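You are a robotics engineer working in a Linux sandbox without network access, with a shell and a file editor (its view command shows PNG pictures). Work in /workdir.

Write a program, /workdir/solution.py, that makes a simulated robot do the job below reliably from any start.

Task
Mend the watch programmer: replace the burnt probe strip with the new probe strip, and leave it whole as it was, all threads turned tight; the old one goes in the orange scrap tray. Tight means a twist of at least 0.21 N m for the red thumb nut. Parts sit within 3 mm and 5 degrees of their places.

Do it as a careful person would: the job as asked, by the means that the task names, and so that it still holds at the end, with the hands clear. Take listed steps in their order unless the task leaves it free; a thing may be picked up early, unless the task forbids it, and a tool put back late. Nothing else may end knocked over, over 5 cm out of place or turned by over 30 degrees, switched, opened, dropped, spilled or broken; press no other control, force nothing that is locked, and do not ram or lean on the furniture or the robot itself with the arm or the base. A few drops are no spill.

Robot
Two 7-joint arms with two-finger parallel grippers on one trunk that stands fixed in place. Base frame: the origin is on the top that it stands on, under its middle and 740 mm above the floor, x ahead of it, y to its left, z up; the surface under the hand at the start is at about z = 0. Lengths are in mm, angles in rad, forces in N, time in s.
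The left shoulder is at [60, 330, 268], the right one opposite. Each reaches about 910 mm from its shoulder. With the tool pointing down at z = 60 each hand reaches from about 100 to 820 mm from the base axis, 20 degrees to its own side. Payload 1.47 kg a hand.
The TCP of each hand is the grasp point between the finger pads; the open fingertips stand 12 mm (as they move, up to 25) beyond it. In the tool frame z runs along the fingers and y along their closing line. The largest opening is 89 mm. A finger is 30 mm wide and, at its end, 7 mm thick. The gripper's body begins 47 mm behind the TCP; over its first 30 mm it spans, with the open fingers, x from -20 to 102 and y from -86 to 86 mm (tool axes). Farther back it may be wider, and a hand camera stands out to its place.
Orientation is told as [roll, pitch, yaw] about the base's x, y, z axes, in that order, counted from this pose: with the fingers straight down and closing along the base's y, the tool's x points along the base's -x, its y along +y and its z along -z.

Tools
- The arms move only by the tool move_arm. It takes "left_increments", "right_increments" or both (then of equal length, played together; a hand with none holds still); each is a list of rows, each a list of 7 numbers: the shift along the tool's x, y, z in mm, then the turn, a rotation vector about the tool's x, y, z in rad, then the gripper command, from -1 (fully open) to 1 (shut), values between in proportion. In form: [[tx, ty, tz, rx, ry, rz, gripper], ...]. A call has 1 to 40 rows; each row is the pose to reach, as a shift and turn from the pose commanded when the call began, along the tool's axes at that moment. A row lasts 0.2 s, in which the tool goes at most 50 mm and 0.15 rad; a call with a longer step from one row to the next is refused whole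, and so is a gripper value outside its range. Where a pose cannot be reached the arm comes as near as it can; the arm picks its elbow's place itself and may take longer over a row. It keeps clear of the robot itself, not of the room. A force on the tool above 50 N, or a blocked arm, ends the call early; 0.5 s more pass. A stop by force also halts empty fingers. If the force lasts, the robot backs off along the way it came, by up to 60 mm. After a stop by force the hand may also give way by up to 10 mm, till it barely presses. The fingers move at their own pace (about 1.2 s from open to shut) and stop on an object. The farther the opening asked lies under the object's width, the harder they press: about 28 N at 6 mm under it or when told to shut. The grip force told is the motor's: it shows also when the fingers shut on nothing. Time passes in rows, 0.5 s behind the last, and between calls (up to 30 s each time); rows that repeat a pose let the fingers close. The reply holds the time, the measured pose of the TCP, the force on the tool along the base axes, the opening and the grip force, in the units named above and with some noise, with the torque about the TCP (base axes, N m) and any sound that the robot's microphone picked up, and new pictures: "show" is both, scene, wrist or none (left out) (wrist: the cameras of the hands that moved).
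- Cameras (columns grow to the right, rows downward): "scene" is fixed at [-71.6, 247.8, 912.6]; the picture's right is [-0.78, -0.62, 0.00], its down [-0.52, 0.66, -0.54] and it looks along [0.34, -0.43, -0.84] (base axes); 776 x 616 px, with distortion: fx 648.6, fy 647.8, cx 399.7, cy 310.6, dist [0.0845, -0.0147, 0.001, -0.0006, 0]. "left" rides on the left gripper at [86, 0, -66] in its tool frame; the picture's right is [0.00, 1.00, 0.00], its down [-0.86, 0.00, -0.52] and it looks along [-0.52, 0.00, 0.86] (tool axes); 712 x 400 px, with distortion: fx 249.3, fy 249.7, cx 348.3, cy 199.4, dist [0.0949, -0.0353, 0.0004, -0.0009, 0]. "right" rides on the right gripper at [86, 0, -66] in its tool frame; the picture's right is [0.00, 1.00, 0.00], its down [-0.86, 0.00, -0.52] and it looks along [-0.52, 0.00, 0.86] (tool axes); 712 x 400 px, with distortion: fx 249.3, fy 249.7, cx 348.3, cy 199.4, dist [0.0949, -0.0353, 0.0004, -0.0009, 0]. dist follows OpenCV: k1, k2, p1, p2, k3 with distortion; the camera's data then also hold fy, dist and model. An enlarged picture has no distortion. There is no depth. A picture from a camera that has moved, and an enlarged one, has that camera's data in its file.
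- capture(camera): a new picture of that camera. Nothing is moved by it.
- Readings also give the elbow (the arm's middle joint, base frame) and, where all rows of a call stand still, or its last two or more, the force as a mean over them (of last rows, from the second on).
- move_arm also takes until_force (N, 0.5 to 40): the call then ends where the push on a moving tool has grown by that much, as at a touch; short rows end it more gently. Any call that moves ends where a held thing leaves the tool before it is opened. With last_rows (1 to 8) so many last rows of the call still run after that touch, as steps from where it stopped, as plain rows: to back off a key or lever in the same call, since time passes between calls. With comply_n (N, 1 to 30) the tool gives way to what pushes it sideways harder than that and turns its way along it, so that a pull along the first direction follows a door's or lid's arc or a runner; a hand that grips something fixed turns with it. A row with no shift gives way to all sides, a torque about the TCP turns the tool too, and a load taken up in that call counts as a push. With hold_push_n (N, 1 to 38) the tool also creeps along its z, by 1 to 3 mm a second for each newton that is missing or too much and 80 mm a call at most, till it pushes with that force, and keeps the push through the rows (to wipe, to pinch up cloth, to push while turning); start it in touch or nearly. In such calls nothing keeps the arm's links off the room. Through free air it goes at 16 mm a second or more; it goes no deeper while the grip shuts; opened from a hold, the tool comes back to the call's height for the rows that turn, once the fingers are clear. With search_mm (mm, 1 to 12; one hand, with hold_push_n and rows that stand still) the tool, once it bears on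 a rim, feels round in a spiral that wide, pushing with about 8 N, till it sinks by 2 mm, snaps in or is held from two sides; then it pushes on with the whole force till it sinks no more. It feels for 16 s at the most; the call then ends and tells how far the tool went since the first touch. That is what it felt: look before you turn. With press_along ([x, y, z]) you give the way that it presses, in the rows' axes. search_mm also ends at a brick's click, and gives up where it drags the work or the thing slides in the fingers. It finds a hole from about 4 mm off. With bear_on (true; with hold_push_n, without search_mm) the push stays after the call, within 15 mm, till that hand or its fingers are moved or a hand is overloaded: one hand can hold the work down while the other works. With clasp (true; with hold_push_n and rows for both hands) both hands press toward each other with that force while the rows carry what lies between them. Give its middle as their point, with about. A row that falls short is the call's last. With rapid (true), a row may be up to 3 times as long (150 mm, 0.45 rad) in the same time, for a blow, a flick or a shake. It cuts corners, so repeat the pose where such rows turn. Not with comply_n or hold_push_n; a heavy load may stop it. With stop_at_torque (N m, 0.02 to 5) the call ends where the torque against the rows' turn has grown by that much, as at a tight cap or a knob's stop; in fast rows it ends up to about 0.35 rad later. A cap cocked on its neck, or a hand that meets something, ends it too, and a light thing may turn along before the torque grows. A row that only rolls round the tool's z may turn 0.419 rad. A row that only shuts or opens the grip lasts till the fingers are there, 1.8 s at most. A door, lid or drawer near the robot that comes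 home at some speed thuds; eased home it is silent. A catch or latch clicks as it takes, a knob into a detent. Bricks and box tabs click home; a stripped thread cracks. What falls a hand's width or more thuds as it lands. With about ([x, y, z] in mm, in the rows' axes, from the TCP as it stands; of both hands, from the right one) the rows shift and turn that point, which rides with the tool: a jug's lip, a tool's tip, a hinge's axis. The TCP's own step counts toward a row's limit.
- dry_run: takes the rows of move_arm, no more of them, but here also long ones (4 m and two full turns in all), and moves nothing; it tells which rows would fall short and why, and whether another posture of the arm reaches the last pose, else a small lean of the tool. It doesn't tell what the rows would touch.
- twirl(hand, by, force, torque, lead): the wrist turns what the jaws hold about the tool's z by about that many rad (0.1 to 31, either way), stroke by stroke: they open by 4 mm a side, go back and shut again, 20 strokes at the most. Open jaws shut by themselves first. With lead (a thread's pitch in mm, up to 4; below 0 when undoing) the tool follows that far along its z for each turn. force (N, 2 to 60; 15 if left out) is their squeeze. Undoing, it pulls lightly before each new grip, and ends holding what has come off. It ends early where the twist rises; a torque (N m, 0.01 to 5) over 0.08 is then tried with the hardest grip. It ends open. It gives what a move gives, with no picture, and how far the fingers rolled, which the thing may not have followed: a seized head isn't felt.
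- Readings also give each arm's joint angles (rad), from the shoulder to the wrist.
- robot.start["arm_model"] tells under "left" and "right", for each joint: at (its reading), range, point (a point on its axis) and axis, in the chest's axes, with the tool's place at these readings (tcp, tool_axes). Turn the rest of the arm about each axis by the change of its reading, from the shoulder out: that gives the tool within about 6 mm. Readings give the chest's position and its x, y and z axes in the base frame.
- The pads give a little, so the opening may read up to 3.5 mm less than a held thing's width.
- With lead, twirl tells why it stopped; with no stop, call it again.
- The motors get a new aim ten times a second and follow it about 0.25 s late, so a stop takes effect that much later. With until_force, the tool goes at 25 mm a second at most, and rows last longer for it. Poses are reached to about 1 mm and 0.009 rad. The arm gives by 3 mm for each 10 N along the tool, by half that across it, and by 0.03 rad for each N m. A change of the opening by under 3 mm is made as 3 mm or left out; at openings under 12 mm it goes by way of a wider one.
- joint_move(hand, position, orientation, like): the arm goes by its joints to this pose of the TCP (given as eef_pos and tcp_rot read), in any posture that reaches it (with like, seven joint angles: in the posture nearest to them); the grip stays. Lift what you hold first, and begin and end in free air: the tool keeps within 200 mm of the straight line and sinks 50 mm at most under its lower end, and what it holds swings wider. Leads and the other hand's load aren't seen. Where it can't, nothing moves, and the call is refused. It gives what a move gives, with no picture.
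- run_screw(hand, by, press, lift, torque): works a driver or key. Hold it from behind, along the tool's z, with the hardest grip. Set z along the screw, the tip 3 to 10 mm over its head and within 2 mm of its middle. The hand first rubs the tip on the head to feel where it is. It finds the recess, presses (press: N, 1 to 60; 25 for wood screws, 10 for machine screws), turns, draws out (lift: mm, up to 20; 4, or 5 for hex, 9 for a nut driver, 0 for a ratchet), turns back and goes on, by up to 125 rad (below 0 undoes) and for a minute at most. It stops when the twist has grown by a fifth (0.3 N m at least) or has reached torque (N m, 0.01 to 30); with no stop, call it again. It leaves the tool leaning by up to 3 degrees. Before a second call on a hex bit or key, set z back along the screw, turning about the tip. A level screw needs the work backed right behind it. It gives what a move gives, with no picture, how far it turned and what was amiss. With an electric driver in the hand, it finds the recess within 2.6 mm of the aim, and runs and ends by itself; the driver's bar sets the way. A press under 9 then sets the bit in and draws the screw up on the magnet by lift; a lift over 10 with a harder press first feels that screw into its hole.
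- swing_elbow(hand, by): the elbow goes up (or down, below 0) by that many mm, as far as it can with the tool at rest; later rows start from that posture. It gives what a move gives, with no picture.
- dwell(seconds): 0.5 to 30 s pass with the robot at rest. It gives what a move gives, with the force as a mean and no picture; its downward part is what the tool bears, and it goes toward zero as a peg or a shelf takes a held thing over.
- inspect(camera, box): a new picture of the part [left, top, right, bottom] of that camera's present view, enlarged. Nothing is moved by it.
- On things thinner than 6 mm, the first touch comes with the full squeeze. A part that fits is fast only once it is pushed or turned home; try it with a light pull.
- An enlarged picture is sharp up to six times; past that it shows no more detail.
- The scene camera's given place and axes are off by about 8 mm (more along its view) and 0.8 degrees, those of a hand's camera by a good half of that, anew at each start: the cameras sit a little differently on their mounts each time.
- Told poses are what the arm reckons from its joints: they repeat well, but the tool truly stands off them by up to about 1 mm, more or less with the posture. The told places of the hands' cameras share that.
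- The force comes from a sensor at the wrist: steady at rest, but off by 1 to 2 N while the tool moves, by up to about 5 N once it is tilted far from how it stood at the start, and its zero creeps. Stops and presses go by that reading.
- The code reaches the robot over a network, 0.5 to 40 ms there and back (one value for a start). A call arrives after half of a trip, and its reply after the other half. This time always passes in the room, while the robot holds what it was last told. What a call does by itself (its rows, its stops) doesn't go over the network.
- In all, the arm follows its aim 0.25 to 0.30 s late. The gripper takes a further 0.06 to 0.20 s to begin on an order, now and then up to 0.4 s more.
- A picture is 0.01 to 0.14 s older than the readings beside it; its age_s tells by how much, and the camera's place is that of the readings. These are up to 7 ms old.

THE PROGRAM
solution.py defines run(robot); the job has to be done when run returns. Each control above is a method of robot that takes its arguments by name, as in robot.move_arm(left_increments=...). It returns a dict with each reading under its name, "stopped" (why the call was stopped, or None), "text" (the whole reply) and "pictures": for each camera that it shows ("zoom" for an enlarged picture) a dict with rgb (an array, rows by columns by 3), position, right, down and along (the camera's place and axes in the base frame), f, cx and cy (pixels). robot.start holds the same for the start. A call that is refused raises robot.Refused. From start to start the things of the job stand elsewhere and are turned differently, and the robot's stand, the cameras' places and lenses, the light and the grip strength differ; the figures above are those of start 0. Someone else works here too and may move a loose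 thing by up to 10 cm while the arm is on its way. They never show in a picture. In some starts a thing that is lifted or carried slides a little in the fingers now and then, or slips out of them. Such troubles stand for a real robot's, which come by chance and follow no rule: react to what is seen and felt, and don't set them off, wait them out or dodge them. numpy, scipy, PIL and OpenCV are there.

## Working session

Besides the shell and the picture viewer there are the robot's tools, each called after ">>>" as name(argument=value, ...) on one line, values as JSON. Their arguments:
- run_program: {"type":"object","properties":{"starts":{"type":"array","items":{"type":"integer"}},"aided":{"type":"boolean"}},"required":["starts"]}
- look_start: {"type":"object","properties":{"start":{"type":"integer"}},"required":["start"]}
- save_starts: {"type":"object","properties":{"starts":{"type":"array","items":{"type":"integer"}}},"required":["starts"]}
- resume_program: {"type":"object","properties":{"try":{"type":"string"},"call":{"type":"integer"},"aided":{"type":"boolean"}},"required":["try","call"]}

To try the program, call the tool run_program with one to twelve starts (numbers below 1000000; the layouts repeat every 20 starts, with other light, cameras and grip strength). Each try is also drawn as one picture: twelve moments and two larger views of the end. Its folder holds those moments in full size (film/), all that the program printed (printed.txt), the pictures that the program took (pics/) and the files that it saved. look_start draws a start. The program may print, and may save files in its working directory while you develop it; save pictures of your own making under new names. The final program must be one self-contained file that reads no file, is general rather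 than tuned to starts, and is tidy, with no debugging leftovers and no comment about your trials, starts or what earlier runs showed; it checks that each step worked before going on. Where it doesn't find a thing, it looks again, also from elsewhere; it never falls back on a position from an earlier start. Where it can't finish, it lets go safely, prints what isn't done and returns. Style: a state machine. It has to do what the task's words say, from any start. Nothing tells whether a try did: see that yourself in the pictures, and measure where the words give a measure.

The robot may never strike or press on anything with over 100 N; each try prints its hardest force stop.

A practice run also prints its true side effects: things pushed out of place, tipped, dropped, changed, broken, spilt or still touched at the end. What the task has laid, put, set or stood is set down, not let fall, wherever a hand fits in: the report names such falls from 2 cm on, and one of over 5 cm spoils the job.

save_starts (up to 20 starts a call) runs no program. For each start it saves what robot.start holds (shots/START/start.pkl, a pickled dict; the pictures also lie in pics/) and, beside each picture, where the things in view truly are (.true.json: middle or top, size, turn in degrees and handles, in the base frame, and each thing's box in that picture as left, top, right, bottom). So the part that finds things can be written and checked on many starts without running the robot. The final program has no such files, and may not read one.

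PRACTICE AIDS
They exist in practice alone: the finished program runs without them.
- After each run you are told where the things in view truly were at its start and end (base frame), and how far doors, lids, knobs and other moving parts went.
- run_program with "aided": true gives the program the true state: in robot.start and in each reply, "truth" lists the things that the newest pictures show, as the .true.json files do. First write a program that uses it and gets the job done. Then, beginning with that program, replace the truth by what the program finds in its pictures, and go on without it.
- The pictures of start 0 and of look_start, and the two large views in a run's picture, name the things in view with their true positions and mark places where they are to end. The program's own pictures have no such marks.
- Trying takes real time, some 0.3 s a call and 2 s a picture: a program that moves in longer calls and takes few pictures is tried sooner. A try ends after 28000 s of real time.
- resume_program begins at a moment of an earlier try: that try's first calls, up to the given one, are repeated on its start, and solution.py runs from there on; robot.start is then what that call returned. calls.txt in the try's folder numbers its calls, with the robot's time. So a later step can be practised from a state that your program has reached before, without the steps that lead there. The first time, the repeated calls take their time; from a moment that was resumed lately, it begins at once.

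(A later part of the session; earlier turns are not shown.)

```bash
cd /workdir && cat src/60_planning*
```

```text
# ---------------------------------------------------------------- room to move in

CARRY_FLOOR = 24.0
MARGIN = 9.0
PITCH_RANGE = (-0.25, 1.15)    # of a hand at the table
BASE_BOX, TRAY_BOX = ((-140, -55, 0), (140, 55, 35)), ((-130, -60, 0), (130, 60, 34))
HANDS_APART, STAND_OFF = 80.0, 120.0    # in a hand-over: along the part, and before they meet
OVERHAND = 18.0                         # how far the TCP is from the middle of a long part that has tipped over


def hand_balls(opening):
    """The hand as balls (x, y, z, radius) in the tool's frame."""
    half, tip = opening / 2, finger_length(opening)
    one_side = [(-7, half + 4, tip - 6, 6), (7, half + 4, tip - 6, 6), (0, half + 9, tip - 26, 16),
                (0, half + 16, -30, 22), (0, half + 18, -66, 24), (0, 35, -100, 42)]
    middle = [(84, 0, -68, 24), (55, 0, -95, 28), (0, 0, -70, 24), (0, 0, -150, 52), (0, 0, -210, 70), (0, 0, -270, 90)]
    return np.array(one_side + [(x, -y, z, r) for x, y, z, r in one_side] + middle, float)


def pitched(angle):
    """A tool pose that has a small part on the table between its pads, pitched by the angle with the camera rising."""
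    height = 2 + 25 * np.cos(angle) + 15 * abs(np.sin(angle))
    return shift(-16 * np.sin(angle), 0, height) @ spin(x=np.pi) @ spin(y=angle)


def load_balls(kind, held):
    points = apply(held, kind.underside)
    return np.column_stack([points, np.zeros(len(points))])


def clearance(poses, balls, obstacles):
    """For each pose, the least gap between the balls and the obstacles (pose, low, high, rounding)."""
    centres = (poses[:, :3, :3] @ balls[:, :3].T + poses[:, :3, 3:]).transpose(1, 0, 2).astype(np.float32)
    gaps = np.full(centres.shape[1:], np.inf, np.float32)
    for pose, low, high, rounding in obstacles:
        back = inverse(pose @ shift(*np.add(low, high) / 2)).astype(np.float32)
        local = np.tensordot(back[:3, :3], centres, 1) + back[:3, 3, None, None]
        outside = np.maximum(np.abs(local) - np.subtract(high, low).astype(np.float32)[:, None, None] / 2, 0)
        gaps = np.minimum(gaps, np.sqrt((outside ** 2).sum(0)) - rounding)
    return (gaps - balls[:, 3]).min(1)


def lowest_free(poses, floor, balls, obstacles):
    """How far each pose has to be raised, from floor on, for the balls to clear the obstacles; infinite if in vain."""
    need = np.full(len(poses), np.inf)
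    for z in np.r_[np.arange(floor, floor + 130, 6.0), np.arange(floor + 130, 420, 20.0)]:
        left = np.flatnonzero(np.isinf(need))
        if len(left):
            need[left[clearance(raised(poses[left], z), balls, obstacles) > MARGIN]] = z
    return need


def nearest_reach(z):
    """How near to its own base a hand gets with its fingers down."""
    return np.interp(z, (25, 60, 120), (185, 172, 155))


class Room:
    """What stands on the table, and which poses and ways are good for the arms."""

    def __init__(self, arms, parts):
        self.arms, self.parts = arms, parts
        self.device = self.tray = self.leaflet = None
        self.chart = Chart()
        self.bare = self.inland = None
        self.walls = []
        self.taken = []      # boxes on the table, each with the only part that may still be put there

    def other(self, arm):
        return self.arms[arm is self.arms[0]]

    def place_under(self, pose):
        for place, centre, half in ((Place.SEAT, self.device, (139, 54)), (Place.TRAY, self.tray, (130, 60))):
            if np.all(np.abs((inverse(centre) @ pose)[:2, 3]) < half):
                return place
        return Place.TABLE

    def map_table(self, views):
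        """Note how far each cell is from anything that isn't bare table, and from the table's outline."""
        bare = np.any([self.chart.paint(view, brown, 0) > 0.5 for view in views], 0)
        bare = ndimage.binary_opening(ndimage.binary_closing(bare, border_value=1), iterations=3)
        labels, _ = ndimage.label(bare)
        table = labels == np.bincount(labels[bare]).argmax()
        outline = cv2.fillConvexPoly(np.zeros(bare.shape, np.uint8),
                                     cv2.convexHull(cv2.findNonZero(table.astype(np.uint8))), 1)
        self.bare, self.inland = (ndimage.distance_transform_edt(mask) * self.chart.cell for mask in (table, outline))
        right, back, _ = np.percentile(apply(inverse(self.device), self.chart.points[table]), 99.8, axis=0)
        self.walls = [(self.device, low, np.add(low, 4000), 0) for low in ((right, -2000, -2000), (-2000, back, -2000))]

    def fixtures(self):
        """The leaflet, the camera stand, the arms' columns and the walls behind and to the right of the table."""
        half = LEAFLET_WIDTH / 2 + 6
        boxes = [(self.leaflet @ spin(x=LEAFLET_LEAN), (-half, 0, -170), (half, LEAFLET_SLOPE + 10, 0), 5),
                 (frame(), (0, 0, 0), (0, 0, 700), 48), (frame(), (0, 0, 150), (0, 0, 200), 70)]
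        for arm in self.arms:
            boxes += [(shift(*arm.base), (0, 0, 0), (0, 0, 300), 48), (shift(*arm.base), (0, 0, 270), (0, 0, 300), 85)]
        return boxes + self.walls

    def things(self, but=None, at=None):
        """The low things, but for one part and for what makes up the place that the hand is at."""
        passed = [but]
        if at is Place.SEAT and but.carrier:
            passed, at = [but, but.carrier], None
        elif at in (Place.SEAT, Place.TRAY):
            passed += [part for part in self.parts if part.place is at]
        boxes = [(part.pose, *part.kind.box, 0) for part in self.parts if part not in passed and part.pose is not None]
        if at is not Place.SEAT:
            boxes += [(self.device, *BASE_BOX, 0), (self.device, (-160, -9, 0), (160, 9, 9), 0)]
            boxes += [(self.device, (x - 9, -9, 0), (x + 9, 9, STUD_TOP), 0) for x in (-STUD_X, STUD_X)]
        return boxes + (hollow(self.tray, *TRAY_BOX, 3) if at is Place.TRAY else [(self.tray, *TRAY_BOX, 0)])

    def blinds(self, but=None, at=None):
        return [box[:3] for box in self.fixtures()[:1] + self.walls + self.things(but, at)]

    def volume(self, centre, views, part):
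        """The space round a place that a part is sought in. Others of its kind are hidden from the views."""
        bodies = [(each.pose @ each.kind.lie(each.lean), each.kind) for each in self.parts
                  if each is not part and each.pose is not None]
        for view in views:
            view.blinds += [(pose, *kind.box) for pose, kind in bodies if kind is part.kind]
        others = self.fixtures() + [(pose, *solid) for pose, kind in bodies for solid in kind.shape.solids]
        return Volume(centre, views, others + [(self.device, *BASE_BOX)] + hollow(self.tray, *TRAY_BOX, 10),
                      others + hollow(self.device, *BASE_BOX, 2) + hollow(self.tray, *TRAY_BOX, 17))

    def likelihood(self, kind, stance, lean):
        """How well a way to lie agrees with what is under the part."""
        feet = apply(stance, kind.underside)
        on_base = is_within(feet * (1, 1, 0) + UP, [(self.device, (-134, -50, 0), (134, 50, 35))])
        gaps = feet[:, 2] - 35 * on_base
        is_sunk, is_afloat = gaps.min() < -4 - 0.3 * np.ptp(feet[:, 2]), gaps.min() > 6 and not on_base.any()
        return (0.8 if lean else 1.0) * (0.3 if is_sunk else 0.6 if is_afloat else 1.0)

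    def cramp(self, arm, poses):
        """How near the elbow comes to a wall, or the hand to the other shoulder: from 0 for clear to 1 for touching."""
        from_wall = clearance(arm.elbow(poses), np.zeros((1, 4)), self.walls)
        from_shoulder = np.linalg.norm((poses @ shift(z=-90))[:, :3, 3] - np.r_[self.other(arm).base, SHOULDER], axis=1)
        return np.maximum(ramp(from_wall, 145, 115), ramp(from_shoulder, 220, 195))

    def strain(self, arm, poses, opening, obstacles):
        """How awkward each pose is for the arm; infinite where it is out of reach or the hand has no room."""
        places = (poses @ shift(z=-WRIST))[:, :2, 3]
        other = self.other(arm)
        reach, roll = np.linalg.norm(places - arm.base, axis=1), np.abs(arm.roll(poses))
        from_other, from_stand = np.linalg.norm(places - other.base, axis=1), np.linalg.norm(places, axis=1)
        gap, cramp = clearance(poses, hand_balls(opening), obstacles), self.cramp(arm, poses)
        cost = (4 * ramp(reach, 260, 150) ** 2 + 3 * ramp(reach, 480, 700) ** 2 + 2 * ramp(roll, 1.5, 2.7) ** 2
                + 4 * ramp(from_other, 290, 160) ** 2 + 3 * ramp(from_stand, 190, 110) ** 2 + 3 * ramp(gap, 25, 0) ** 2)
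        for pose in arm.beyond:
            is_near = np.linalg.norm(poses[:, :3, 3] - pose[:3, 3], axis=1) < 60
            cost += 6 * (is_near & (poses[:, :2, 1] @ pose[:2, 1] > 0.8))
        possible = ((reach > nearest_reach(poses[:, 2, 3])) & (reach < 700) & (roll < 2.7)
                    & (places[:, 0] > 60) & (from_other > 160) & (from_stand > 110) & (gap > 1))
        return np.where(possible & (cramp < 1), cost + 3 * cramp, np.inf)

    def route(self, arm, start, goal, balls, but=None):
        """The lowest and shortest way from start to goal: what it costs, and its waypoints. None if there is none."""
        rolls, chord = (arm.roll(start), arm.roll(goal)), (goal - start)[:2, 3]
        shares = np.linspace(0, 1, int(max(apart(start, goal) / 22, abs(rolls[1] - rolls[0]) / 0.14)) + 2)
        ways = []
        for bulge, delay in itertools.product((0, -0.2, 0.2, -0.45, 0.45), (1.0, 2.5, 0.4)):
            spokes = (start[:2, 3] - arm.base + np.outer(shares, chord)
                      + np.outer(bulge * np.sin(np.pi * shares), (-chord[1], chord[0])))
            reach = np.linalg.norm(spokes, axis=1)
            least, most = (np.interp(shares, (0, 0.3, 0.7, 1), (reach[0], limit, limit, reach[-1]))
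                           for limit in (210, 600))
            spokes *= (np.clip(reach, least, most) / reach)[:, None]
            azimuths = np.arctan2(spokes[:, 1], spokes[:, 0]) + rolls[0] + (rolls[1] - rolls[0]) * shares ** delay
            ways.append([downward(*place, 0, azimuth) for place, azimuth in zip(arm.base + spokes, azimuths)])
        ways, depth = np.array(ways), (balls[:, 2] + balls[:, 3]).max()
        floor = np.interp(shares, (0, 1), (start[2, 3], goal[2, 3])) if but is None else goal[2, 3] * (shares == 1)
        fixtures = [(*box[:3], box[3] + min(clearance(np.array([start, goal]), balls, [box]).min() - MARGIN - 2, 0))
                    for box in self.fixtures()]    # the way may be as close to them as its ends are
        need = lowest_free(ways.reshape(-1, 4, 4), CARRY_FLOOR + depth, balls, fixtures + self.things(but))
        need = ndimage.maximum_filter1d(need.reshape(len(ways), -1), 3, axis=1)
        need = np.maximum(need, np.maximum(floor, min(start[2, 3], goal[2, 3])))
        ways[:, :, 2, 3] = np.minimum(np.maximum.accumulate(need, 1), np.maximum.accumulate(need[:, ::-1], 1)[:, ::-1])
        ways = ways[np.isfinite(need).all(1)]
        if not len(ways):
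            return None
        strides = sum(lever * np.linalg.norm(np.diff(ways[:, :, :3, column], axis=1), axis=2)
                      for column, lever in ((3, 1), (0, 75)))
        costs = (strides * (ways[:, 1:, 2, 3] - depth + 30)).sum(1) / 20000
        costs += [self.cramp(arm, way).sum() for way in ways]
        return costs.min(), [*ways[costs.argmin()], goal]

    def parking(self, arm, part, held, start):
        """Poses of the part on bare table with room round it, and what each costs from the tool's start."""
        places = self.chart.points[::4, ::4].reshape(-1, 3)
        places = places[(self.chart.at(self.bare, places) > 30) & (self.chart.at(self.inland, places) > 90)
                        & (np.linalg.norm(places - start[:3, 3], axis=1) < 480)]
        poses = np.repeat([spin(z=heading(self.device) + yaw) for yaw in np.arange(16) * np.pi / 8], len(places), 0)
        poses[:, :3, 3] = np.tile(places, (16, 1))
        load = load_balls(part.kind, frame())
        feet = np.einsum("nij,mj->nmi", poses[:, :3, :3], load[:, :3]) + poses[:, None, :3, 3]
        poses = poses[self.chart.at(self.bare, feet).min(1) > 14]
        obstacles = self.fixtures() + self.things(part) + [box for owner, box in self.taken if owner is not part]
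        elbow_room = clearance(poses, load, obstacles)
        poses, elbow_room = poses[elbow_room > 26], elbow_room[elbow_room > 26]
        tools = poses @ inverse(held)
        way = np.linalg.norm(tools[:, :2, 3] - start[:2, 3], axis=1) + 80 * np.abs(arm.roll(tools) - arm.roll(start))
        behind = apply(inverse(self.leaflet), poses[:, :3, 3])[:, 1]
        cost = self.strain(arm, tools, part.opening, obstacles) + ramp(elbow_room, 50, 25) + 3 * ramp(behind, -60, 60)
        if part.kind.is_small and part.lean:
            cost += self.strain(arm, poses @ pitched(PITCH_RANGE[0]), part.opening, obstacles) + np.abs(arm.roll(poses))
        return poses, cost + way / 250

    def drags(self, arm, part):
        """The best way to draw a part into the open with the fingertips on its top: what it costs, and two poses."""
        kind, stance = part.kind, part.pose
        top = apply(kind.lie(part.lean), list(itertools.product(*zip(*kind.box))))[:, 2].max()
        things = self.things(part, Place.TRAY)
        beside = self.fixtures() + [box for box in things if apply(box[0], box[2])[2] > stance[2, 3] + 4]
        feet = np.array([stance @ shift(*foot) @ shift(z=5) for foot in kind.underside])
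        is_on_edge = kind.breadth(part.lean) < kind.size[1]    # then it would only rock when drawn sideways
        best = (np.inf, None, None)
        for direction in heading(stance) + np.linspace(0, 2 * np.pi, 2 if is_on_edge else 12, endpoint=False):
            pulls = np.array([shift(far * np.cos(direction), far * np.sin(direction)) for far in (0, 25, 50)])
            gaps = np.array([np.minimum(clearance(pull @ feet, np.zeros((1, 4)), beside), 40) for pull in pulls])
            if gaps.min() < gaps[0].min() - 3:
                continue
            for x, azimuth in itertools.product((0, 0.35, -0.35), heading(stance) + np.arange(8) * np.pi / 4):
                tools = pulls @ downward(*apply(stance, (x * kind.size[0] * (not kind.is_small), 0, top + 27)), azimuth)
                cost = self.strain(arm, tools, 0, self.fixtures() + things).max() + 5 * abs(x) - gaps[-1].mean() / 2
                best = min(best, (cost, tools[0], tools[-1]), key=lambda way: way[0])
        return best

    def meeting(self, giver, grip, load, part):
        """The giver's pose for a hand-over between the arms, where grip is the taker's pose in its tool's frame.

        Both tools tilt alike, each with its wrist toward its own arm.
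        """
        obstacles = self.fixtures() + self.things(part)
        offers = np.array([flat(x, 0, z, 0) @ spin(x=np.pi + giver.mirror * np.pi / 4)
                           for x in (340, 400, 460) for z in range(100, 400, 40)])
        offers = offers[clearance(offers, load, obstacles) > 30]
        cost = offers[:, 2, 3] / 100 + sum(self.strain(arm, poses @ shift(z=back), WIDE_OPEN, obstacles)
                                           for arm, poses in ((giver, offers), (self.other(giver), offers @ grip))
                                           for back in (0, -STAND_OFF))
        if np.isinf(cost.min()):
            raise OutOfReach("there is no room for a hand-over")
        return offers[cost.argmin()]
```

```bash
cd /workdir && sed -n 1,480p src/70_job*
```

```text
# ---------------------------------------------------------------- the job

TRANSIT = 350.0          # the TCP's height for moves over the leaflet
PARKED, LOOKOUTS = 620.0, (480.0, 580.0, 400.0)
TRAY_FLOOR = 4.0
HEAD_DOWN = 2.6          # a nut that leans more can be righted from any side
NEARLY_SHUT = 3.0
STUD_NECK = 16.0         # a stud's threaded end; below it the stud is thicker
IN_HAND = (0.3, 1, 3, 0.002, 0.03, 0.01)    # how far a part may shift and turn between the pads
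NEST_PLAY = (2.7, 2.7, 6, 0.1, 0.1, 0.1)    # how far off a module in its nest may seem
TIGHT = 0.35             # N m; the job asks for 0.21
SETBACKS_A_STEP, PLANS_A_STEP = 7, 16
ALL_ROUND = (-2.1, -0.7, 0.7, 2.1)
NUT_SIDES = (np.arange(14) + 0.5) * np.pi / 7
NUT_IN_HAND = (1.5, 1.5, 1.0, 0.01, 0.01, 0.1)
PROBES = ([(0, 0), (1, 0), (-1, 0), (0, 1), (0, -1), (2, 0), (-2, 0)],
          [(0, 0), (1.2, 1.2), (-1.2, -1.2), (-1.2, 1.2), (1.2, -1.2), (0, 2), (0, -2)])


class State(enum.Enum):
    SURVEY = enum.auto()
    CALIBRATE = enum.auto()
    ALLOT = enum.auto()
    NEXT = enum.auto()
    COUNT = enum.auto()
    PLAN = enum.auto()
    SIGHT = enum.auto()
    GRASP = enum.auto()
    PICK_UP = enum.auto()
    DRAG = enum.auto()
    TURN_OVER = enum.auto()
    UNSCREW = enum.auto()
    LIFT = enum.auto()
    CARRY = enum.auto()
    ENTER = enum.auto()
    CENTRE = enum.auto()
    LOWER = enum.auto()
    SCREW = enum.auto()
    TIGHTEN = enum.auto()
    RELEASE = enum.auto()
    VERIFY = enum.auto()
    RECOVER = enum.auto()
    FIND = enum.auto()
    SEARCH = enum.auto()
    INSPECT = enum.auto()
    WITHDRAW = enum.auto()
    END = enum.auto()


class Job:
    """The state machine. Each state is the method of its name, and gives the next state."""

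    def __init__(self, robot):
        self.robot = robot
        self.arms = [Arm(robot, "left"), Arm(robot, "right")]
        first, second = (Part(f"{side} thumb nut", NUT, shift(x, 0, 84), Place.SEAT)
                         for side, x in (("left", -STUD_X), ("right", STUD_X)))
        self.bar = bar = Part("clamp bar", BAR, shift(z=66), Place.SEAT)
        self.plate = plate = Part("nest plate", PLATE, shift(z=47), Place.SEAT)
        burnt = Part("burnt probe strip", BURNT_STRIP, shift(z=35), Place.SEAT)
        self.new = Part("new probe strip", STRIP, shift(z=35), Place.TABLE)
        self.modules = [Part(f"watch module {k}", MODULE, shift(x, 0, 8), Place.SEAT, plate)
                        for k, x in enumerate(NESTS_X, 1)]
        self.room = Room(self.arms, [first, second, bar, plate, burnt, self.new, *self.modules])
        self.steps = [Step(part, Place.TABLE) for part in (first, second, bar, plate)] + [Step(burnt, Place.TRAY)]
        self.steps += [Step(part, Place.SEAT) for part in (self.new, plate, bar, first, second)]
        # The bar rocks on the modules, so the nuts are drawn up in turns, with the bar level.
        self.steps += [Step(second, Place.SEAT, SEATED, slack=0.8), Step(first, Place.SEAT, SEATED),
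                       Step(second, Place.SEAT, TIGHT), Step(first, Place.SEAT, TIGHT)]
        self.views = []
        self.device_for = {}     # the programmer's pose as each arm reckons it
        self.parked = set()
        self.lost = []           # parts that have to be looked for
        self.counts_due = 0      # after a fall, how often the modules are checked at the most
        self.setbacks = self.plans = 0
        self.arm = self.part = self.target = None
        self.held = None         # the part's pose in the tool's frame
        self.seen = None         # the same as the camera makes it out, which is a little off in height and pitch
        self.clarity = 0.0       # the share of its edges that the camera made out then
        self.goal = None         # the pose that it is to be brought to
        self.holding = False

    def run(self):
        state = State.SURVEY
        while state is not State.END:
            state = self.advance(state)

    def advance(self, state):
        try:
            return getattr(self, state.name.lower())()
        except (Setback, self.robot.Refused) as trouble:
            print(f"Setback in {state.name}: {trouble}")
            self.setbacks += 1
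            if isinstance(trouble, Slipped) and self.holding:
                self.part.pose, self.holding, self.counts_due = self.arm.pose @ self.held, False, 3
                if self.part is self.plate:
                    self.plate.kind = BARE_PLATE
            return State.END if state is State.WITHDRAW or self.setbacks > 2 * SETBACKS_A_STEP else State.RECOVER

    # ------------------------------------------------------------ getting about

    @staticmethod
    def lookout(arm, z):
        """A pose high before the arm's base, with the camera looking down on the table."""
        return downward(*arm.base, z, 0) @ shift(x=210) @ spin(y=0.4)

    def above(self, arm, pose):
        """The pose at the height for long moves that lies nearest to straight above this one."""
        spoke, reach = pose[:2, 3] - arm.base, apart(pose, arm.base)
        poses = np.array([downward(*(arm.base + spoke * np.clip(reach, least, 560) / reach), TRANSIT, heading(pose))
                          for least in range(200, 440, 40)])
        return poses[self.room.cramp(arm, poses).argmin()]

    def park(self, arm):
        if arm not in self.parked:
            if arm.aim[2, 3] < TRANSIT - 5:
                clear = at_height(arm.aim, max(arm.aim[2, 3], 200))
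                with contextlib.suppress(OutOfReach):
                    arm.follow(line(arm.aim, clear) + line(clear, self.above(arm, arm.aim)))
            arm.jump(self.lookout(arm, PARKED))
            self.parked.add(arm)

    def travel(self, goal):
        """Bring the working hand to a pose in free air, with the other arm out of the way."""
        self.park(self.room.other(self.arm))
        if self.arm.is_wound_up and not self.holding:
            self.park(self.arm)
        self.steer(self.arm, goal)

    def steer(self, arm, goal):
        if arm in self.parked:
            self.parked.remove(arm)
            arm.jump(self.above(arm, goal))
        load, balls = self.part if self.holding and arm is self.arm else None, hand_balls(arm.opening)
        if load:
            balls = np.vstack([balls, load_balls(load.kind, self.held)])
        way = self.room.route(arm, arm.aim, goal, balls, load)
        if way is None:
            arm.beyond.append(goal)
            raise OutOfReach(f"the {arm.side} hand has no clear way")
        legs = zip([arm.aim] + way[1], way[1])
        arm.venture([pose for leg in legs for pose in line(*leg, 30 if load else 45, 0.145)] + [goal])

    def easiest(self, poses, reluctance=0.7):
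        """Of these poses in free air the one that suits the working arm best, the earlier the better; or None."""
        cost = self.room.strain(self.arm, np.array(poses), self.arm.opening, self.room.fixtures())
        cost += reluctance * np.arange(len(poses))
        return poses[cost.argmin()] if np.isfinite(cost.min()) else None

    def overview(self, z):
        """Pictures of the whole table from both hands at this height: of its front part and of its back part."""
        views = []
        for arm in sorted(self.arms, key=lambda each: each is not self.arm):
            self.park(arm)
        for arm in self.arms:
            arm.jump(self.lookout(arm, z))
            for pitch in (0, 0.28):
                arm.glide(arm.aim @ spin(y=pitch), rest=1)
                views.append(arm.look())
                if arm.camera.table is None:
                    arm.camera.table = table_colour(views[-1])
            arm.jump(self.lookout(arm, PARKED))
        return views

    def views_from(self, choices):
        """The working hand's views, each from the easiest of some poses, as far as it reaches them."""
        views = []
        for poses in choices:
            if (pose := self.easiest(poses)) is not None:
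                with contextlib.suppress(OutOfReach):
                    self.travel(pose)
                    views.append(self.arm.look())
        return views

    def views_round(self, centre, rolls):
        """Views of a place from above, one for each roll."""
        azimuths = self.arm.bearing(centre) + np.array(rolls)
        return self.views_from([downward(*centre[:2, 3], z, azimuth) @ shift(x) for x in (60, 30, 0, -30)]
                               for azimuth, z in zip(azimuths, itertools.cycle((230, 190))))

    def views_close(self):
        """Views straight down on the nuts, from where the hand will be when it brings the long parts."""
        ends = [self.room.device @ spin(z=side) for side in (0, np.pi)]
        poses = [downward(*(end @ shift(x=40))[:2, 3], 135, heading(end)) for end in ends]
        return self.views_from([pose] for pose in sorted(poses, key=self.arm.roll, reverse=True))

    # ------------------------------------------------------------ getting to know the table

    def survey(self):
        """Find the programmer, the leaflet, the tray and the new strip."""
        room, self.views = self.room, []
        for z in LOOKOUTS:
            self.views += self.overview(z)
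            score, device = NUT_PAIR.find(self.views, room.chart)
            room.device = device if inverse(device)[1, 3] < 0 else device @ spin(z=np.pi)
            if min(score, self.find_surroundings()) > 0.35:
                return State.CALIBRATE
        raise Setback("not all things of the job are in sight")

    def find_surroundings(self):
        room = self.room
        leaflet_score, room.leaflet = find_leaflet(self.views, room.device)
        tray_score, room.tray = find_tray(self.views, room.chart)
        strip_score, self.new.pose = STRIP.blot.find(self.views, room.chart, blinds=room.blinds(self.new))
        room.map_table(self.views)
        return min(leaflet_score, tray_score, strip_score)

    def calibrate(self):
        """Each hand looks at the programmer from all round, to learn how its camera sits and where the studs are."""
        room = self.room
        for self.arm in [arm for arm in self.arms if arm not in self.device_for]:
            views = self.views_round(room.device, np.array(ALL_ROUND) + 0.15 * self.setbacks)
            if len(views) < 2:
                raise Setback(f"the {self.arm.side} hand can't look at the programmer")
            self.arm.camera.error = np.zeros(6)
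            pose, share = calibrate(views, room.device, self.arm.camera)
            if share < 0.5:
                raise Setback(f"the {self.arm.side} camera doesn't make out the programmer")
            room.device = pose
            self.device_for[self.arm], _ = refine(whole_shape(), pose, views + 2 * self.views_close(),
                                                  (3, 3, 0, 0, 0, 0.02), camera=self.arm.camera)
            print("   near", self.arm.camera.error[:3], (1000 * self.arm.camera.error[3:]).round(), self.device_for[self.arm][:2, 3], heading(self.device_for[self.arm]))
        self.find_surroundings()
        for part in room.parts:
            if part.place is Place.SEAT and not part.carrier:
                part.pose = room.device @ part.seat
        return State.ALLOT

    def allot(self):
        """Keep the nearest free places on the table for the long parts."""
        for self.part in (self.plate, self.bar):
            if self.choose_grip(Place.TABLE):
                self.room.taken.append((self.part, (self.goal, *self.part.kind.box, 8)))
        return State.NEXT

    # ------------------------------------------------------------ planning a step

    def next(self):
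        """Take up the first step that is not done."""
        while self.steps and self.steps[0].done:
            print(f"Done: {self.steps.pop(0)}.")
            self.setbacks = self.plans = 0
        if not self.steps:
            return State.INSPECT
        self.part = self.lost[0] if self.lost else self.steps[0].part
        if self.lost:
            return State.FIND
        if self.counts_due and self.bar.place is Place.TABLE and self.part.place and not self.part.carrier:
            return State.COUNT
        return State.PLAN if self.plans < PLANS_A_STEP else State.WITHDRAW

    def count(self):
        """See whether the modules lie in their nests. Those that don't go back there by way of the table."""
        self.part = plate = self.plate
        views = self.survey_near(plate.pose)
        pose, share = fit(BARE_PLATE, self.pose_for(self.arm), views, (3, 3, 0, 0, 0, 0.02), (2, 2, 0, 0, 0, 0.02))
        if share < 0.45:
            raise Setback(f"the {plate.name} isn't where it was")
        self.counts_due -= 1
        for module in self.modules:
            nest = pose @ module.seat
            seen, share = fit(MODULE, raised(nest, 1), views, (4.5, 4.5, 1.5, 0, 0, 0.15), (2, 2, 1.5, 0.1, 0.1, 0.1))
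            off = inverse(nest) @ seen
            print("   nest %.2f" % share, off[:3, 3], rotvec(off[:3, :3]))
            is_in = share > FAIR_FIT and np.all(np.abs(np.r_[off[:3, 3], rotvec(off[:3, :3])]) < NEST_PLAY)
            module.place = Place.SEAT if is_in or not self.counts_due else None
            module.pose = nest if module.place else seen if share > GOOD_FIT else None
        astray = [module for module in self.modules if not module.place]
        self.lost = [module for module in astray if module.pose is None]
        self.steps[:0] = [Step(module, place) for place in (Place.TABLE, Place.SEAT) for module in astray]
        plate.pose, plate.kind = pose, BARE_PLATE if astray else PLATE
        if not astray:
            self.counts_due = 0
            for module in self.modules:
                module.pose = None
        return State.NEXT

    def seat_for(self, arm):
        return (self.part.carrier.pose if self.part.carrier else self.device_for[arm]) @ self.part.seat

    def pose_for(self, arm):
        return self.seat_for(arm) if self.part.place is Place.SEAT else self.part.pose

    def on_stud(self, pose):
        return self.part.kind is NUT and not self.part.lean and apart(pose, self.room.device @ self.part.seat) < 4

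    def is_askew(self):
        """Whether the part lies as it fell, in none of its places."""
        return self.part.place is None and not self.on_stud(self.part.pose)

    def sense(self):
        """Which way the present step turns a nut that is on its stud."""
        return DO_UP if self.steps[0].twist and self.part.place is Place.SEAT else UNDO

    def stroke_window(self, arm):
        """The middle of the best range of rolls for turning the nut on its stud, and what it costs."""
        middles, seat = np.linspace(-0.8, 0.8, 9), self.seat_for(arm)
        costs = [self.room.strain(arm, np.array([self.at_stud(arm, seat, middle + roll)
                                                 for roll in np.linspace(-STROKE / 2, STROKE / 2, 9)]),
                                  self.part.opening, self.room.fixtures()).max() for middle in middles]
        return middles[np.argmin(costs)], min(costs)

    @staticmethod
    def at_stud(arm, nut, roll):
        return downward(*nut[:2, 3], nut[2, 3] + NUT.grip_height, arm.bearing(nut) + roll)

    def grips(self, arm):
        """The ways to hold the part: its pose in the tool's frame, and what that way costs."""
        pose = self.pose_for(arm)
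        if self.on_stud(pose):
            roll, cost = self.stroke_window(arm)
            return [(inverse(self.at_stud(arm, pose, roll - self.sense() * STROKE / 2)) @ pose, cost)]
        ways = self.tipped_grips(arm) if self.part.lean else self.upright_grips()
        place = self.room.place_under(pose)
        at = None if place is Place.SEAT and self.part.place is not Place.SEAT else place
        obstacles = self.room.fixtures() + self.room.things(self.part, at)
        strains = self.room.strain(arm, np.array([pose @ way for way, _ in ways]), self.part.opening, obstacles)
        return [(inverse(way), cost + strain) for (way, cost), strain in zip(ways, strains)]

    def upright_grips(self):
        """The tool's poses on a part that stands on its foot, each with its cost."""
        kind = self.part.kind
        places = kind.places_round(0) if self.is_askew() and not kind.is_small else kind.grip_places
        return [(downward(0, 0, kind.grip_height, side) @ shift(x), 0.4 * rank)
                for side in (NUT_SIDES if kind is NUT else (0, np.pi)) for rank, x in enumerate(places)]

    def tipped_grips(self, arm):
        """The same for a part that has tipped over. Best are the grips with which it can be righted."""
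        kind, lean = self.part.kind, self.part.lean
        if kind.is_small:
            sides = [0] if lean < HEAD_DOWN else NUT_SIDES if kind is NUT else np.arange(4) * np.pi / 2
            plain = itertools.product(np.arange(24) * np.pi / 12, (0, 7, -7))
            return ([(spin(z=side) @ pitched(PITCH_RANGE[0]), 0) for side in sides]
                    + [(spin(z=side) @ shift(x) @ pitched(0), 5 + abs(x)) for side, x in plain])
        height = max(apply(kind.lie(lean), kind.size[2] / 2 * UP)[2] + OVERHAND, 26)
        faces_away = {side: arm.mirror * np.sin(lean) * np.cos(side) > 0.5 for side in (0, np.pi)}
        return [(downward(0, 0, height, side) @ shift(x), 0.4 * rank + 4 * faces_away[side])
                for side in faces_away for rank, x in enumerate(kind.places_round(HANDS_APART / 2))]

    def goals(self, arm, held, start, target):
        """Poses of the part at the target, and what each costs the arm with the part held like this."""
        room, kind = self.room, self.part.kind
        if target is Place.TABLE:
            poses, costs = room.parking(arm, self.part, held, start)
            return [(poses[k], costs[k]) for k in np.argsort(costs)[:40:4]]
        home = raised(room.tray, TRAY_FLOOR) if target is Place.TRAY else self.seat_for(arm)
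        if kind is NUT:
            roll, cost = self.stroke_window(arm)
            return [(flat(*home[:3, 3], heading(self.at_stud(arm, home, roll + STROKE / 2) @ held)), cost)]
        poses = [home @ spin(z=2 * np.pi * k / kind.symmetry) for k in range(kind.symmetry)]
        obstacles = room.fixtures() + room.things(self.part, target)
        return list(zip(poses, room.strain(arm, np.array(poses) @ inverse(held), self.part.opening, obstacles)))

    def choose(self, grips, target):
        """Settle on the one of these grips (arm, held, cost, tool pose) that has the best way to the target."""
        part, best = self.part, np.inf
        options = [(cost + more, arm, held, tool, goal) for arm, held, cost, tool in grips
                   for goal, more in self.goals(arm, held, tool, target) if np.isfinite(more)]
        for cost, arm, held, tool, goal in sorted(options, key=lambda option: option[0]):
            balls = np.vstack([hand_balls(part.kind.size[1]), load_balls(part.kind, held)])
            if cost < best and (way := self.room.route(arm, tool, goal @ inverse(held), balls, part)):
                if cost + way[0] < best:
                    best, self.arm, self.held, self.goal, self.target = cost + way[0], arm, held, goal, target
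        return best < np.inf

    def choose_anew(self, target):
        """With the part in hand, settle on a goal at the target."""
        return self.choose([(self.arm, self.held, 0, self.arm.aim)], target)

    def choose_grip(self, target):
        """Settle on the arm, the grip and the goal at the target. Tells whether there are any."""
        grips = [(arm, held, cost + 0.3 * (arm is not self.arm), self.pose_for(arm) @ inverse(held))
                 for arm in self.arms for held, cost in self.grips(arm) if np.isfinite(cost)]
        grips.sort(key=lambda grip: grip[2])
        return self.choose(grips[:4] if target is Place.TABLE else grips, target)

    def plan(self):
        """A part goes by the table if it lies askew, or if no arm reaches both it and its place."""
        self.plans += 1
        target = Place.TABLE if self.is_askew() and self.steps[0].place is Place.SEAT else self.steps[0].place
        if self.choose_grip(target) or self.choose_grip(Place.TABLE):
            return State.SIGHT
        if self.part.place is not Place.SEAT:
            return State.DRAG
        raise Setback(f"no hand can take the {self.part.name} to its place")

    # ------------------------------------------------------------ seeing the part

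    def hover(self, tool):
        """Where the hand looks from at a part that it grips with this pose: if it can, so that it sees both ends."""
        kind = self.part.kind
        above = raised(downward(*tool[:3, 3], heading(tool)), 50 if kind.is_small else 95)
        best = self.easiest([above @ shift(max(kind.size[0] / 2 - 96 + self.held[0, 3], 0)), above], reluctance=5)
        return above if best is None else best

    def look_twice(self):
        """The hand's view from where it is, and one from a step aside, which gives depth."""
        arm = self.arm
        views = [arm.look()]
        aside = self.easiest([arm.aim @ shift(*step) for step in ((0, 60, -10), (0, -60, -10), (-50, 0, -10))])
        if aside is not None:
            arm.glide(aside, rest=1)
            views.append(arm.look())
        return views

    def locate(self, views, guess, reach=0):
        """The part near the guess in a hand's views, or within reach of it by its colour; None if it isn't there.

        One view can't tell how high the part lies, so it is taken to lie as high as the guess.
        """
        kind, room, guesses, depth = self.part.kind, self.room, [guess], len(views) > 1
        if reach:
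            score, spot = kind.blot.find(views, Chart.around(guess, reach + kind.size[0] / 2),
                                         blinds=room.blinds(self.part, Place.TRAY))
            if score > 0.3 and (apart(spot, guess) > 10 or abs(spot[:3, 0] @ guess[:3, 1]) > 0.06):
                guesses.append(levelled(facing_like(spot, guess), TRAY_FLOOR * (room.place_under(spot) is Place.TRAY)))
        fits = []
        for each in guesses:
            if self.on_stud(each):
                spans, freedom = (1.5, 1.5, 3 * depth, 0, 0, 0), (0.7, 0.7, 3 * depth, 0, 0, 0.1)
            elif each[2, 3] > TRAY_FLOOR + 2:
                spans = (3, 3, 4.5 * depth, 0, 0.035 * depth, 0.012)
                freedom = (2, 2, 3 * depth, 0.02 * depth, 0.02 * depth, 0.02)
            else:
                spans, freedom = (12, 7.5, 0, 0, 0, 0.06 * (kind is not NUT)), (3, 3, 0, 0, 0, 0.1)
            fits.append(fit(kind, each, views, spans, freedom))
        pose, share = max(fits, key=lambda pair: pair[1])
        return pose if share > GOOD_FIT else None

    def note(self, pose):
        """Keep the part's pose, and the place that it is in with that pose."""
        part, room = self.part, self.room
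        place, feet = room.place_under(pose), apply(pose, part.kind.underside)
        floor = TRAY_FLOOR * (place is Place.TRAY)
        is_flat = feet[:, 2].max() < floor + 6 and tilt(pose) < 0.15
        off = apply(inverse(self.seat_for(self.arm)) @ pose, part.kind.ends)
        if place is Place.SEAT or np.abs(off.mean(0)).max() < 5:
            place = Place.SEAT
            print("   off", off.round(1).tolist())
            is_low = off[:, 2].max() < (NEST_PLAY[2] if part.carrier else 4)
            is_in = is_low and not part.lean and max(abs(off[:, 0].mean()), *np.abs(off[:, 1])) < 3
        elif place is Place.TRAY and self.steps[0].place is Place.TRAY:
            is_in = np.all(np.abs(apply(inverse(room.tray), feet)) < (120, 50, 25))
        else:
            is_in = is_flat and not part.lean
        part.pose, part.place = levelled(pose, floor) if is_flat else pose, place if is_in else None

    def sight(self):
        """Look at the part from above the planned grip."""
        arm, part = self.arm, self.part
        guess = self.pose_for(arm)
        self.travel(self.hover(guess @ inverse(self.held)))
        if self.is_askew():
            return State.PICK_UP
        pose = self.locate([arm.look()], guess, 130 * (self.room.place_under(guess) is not Place.SEAT))
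        if pose is None:
            raise Setback(f"the {part.name} isn't where it was")
        if self.on_stud(pose):
            pose = frame(pose[:3, 3], guess[:3, :3])
        self.note(pose)
        return State.NEXT if apart(pose, guess) > 12 or abs(wrap(heading(pose) - heading(guess))) > 0.2 else State.GRASP

    # ------------------------------------------------------------ taking it

    def approach(self):
        """Bring the open fingers to just above the part. Gives the tool's pose for the grip."""
        arm, tool = self.arm, self.part.pose @ inverse(self.held)
        arm.try_out([raised(tool, 30), tool])
        arm.opening = self.part.opening
        arm.glide(tool @ shift(z=-45))
        arm.settle(tool @ shift(z=-22))
        return tool

    def pick_up(self):
        """Take a part that lies askew. A small one that has tipped over is turned toward upright on its way."""
        arm, part, tool = self.arm, self.part, self.approach()
        arm.glide(tool, step=3.5, until_force=6)
        if arm.pose[2, 3] > tool[2, 3] + 7:
```

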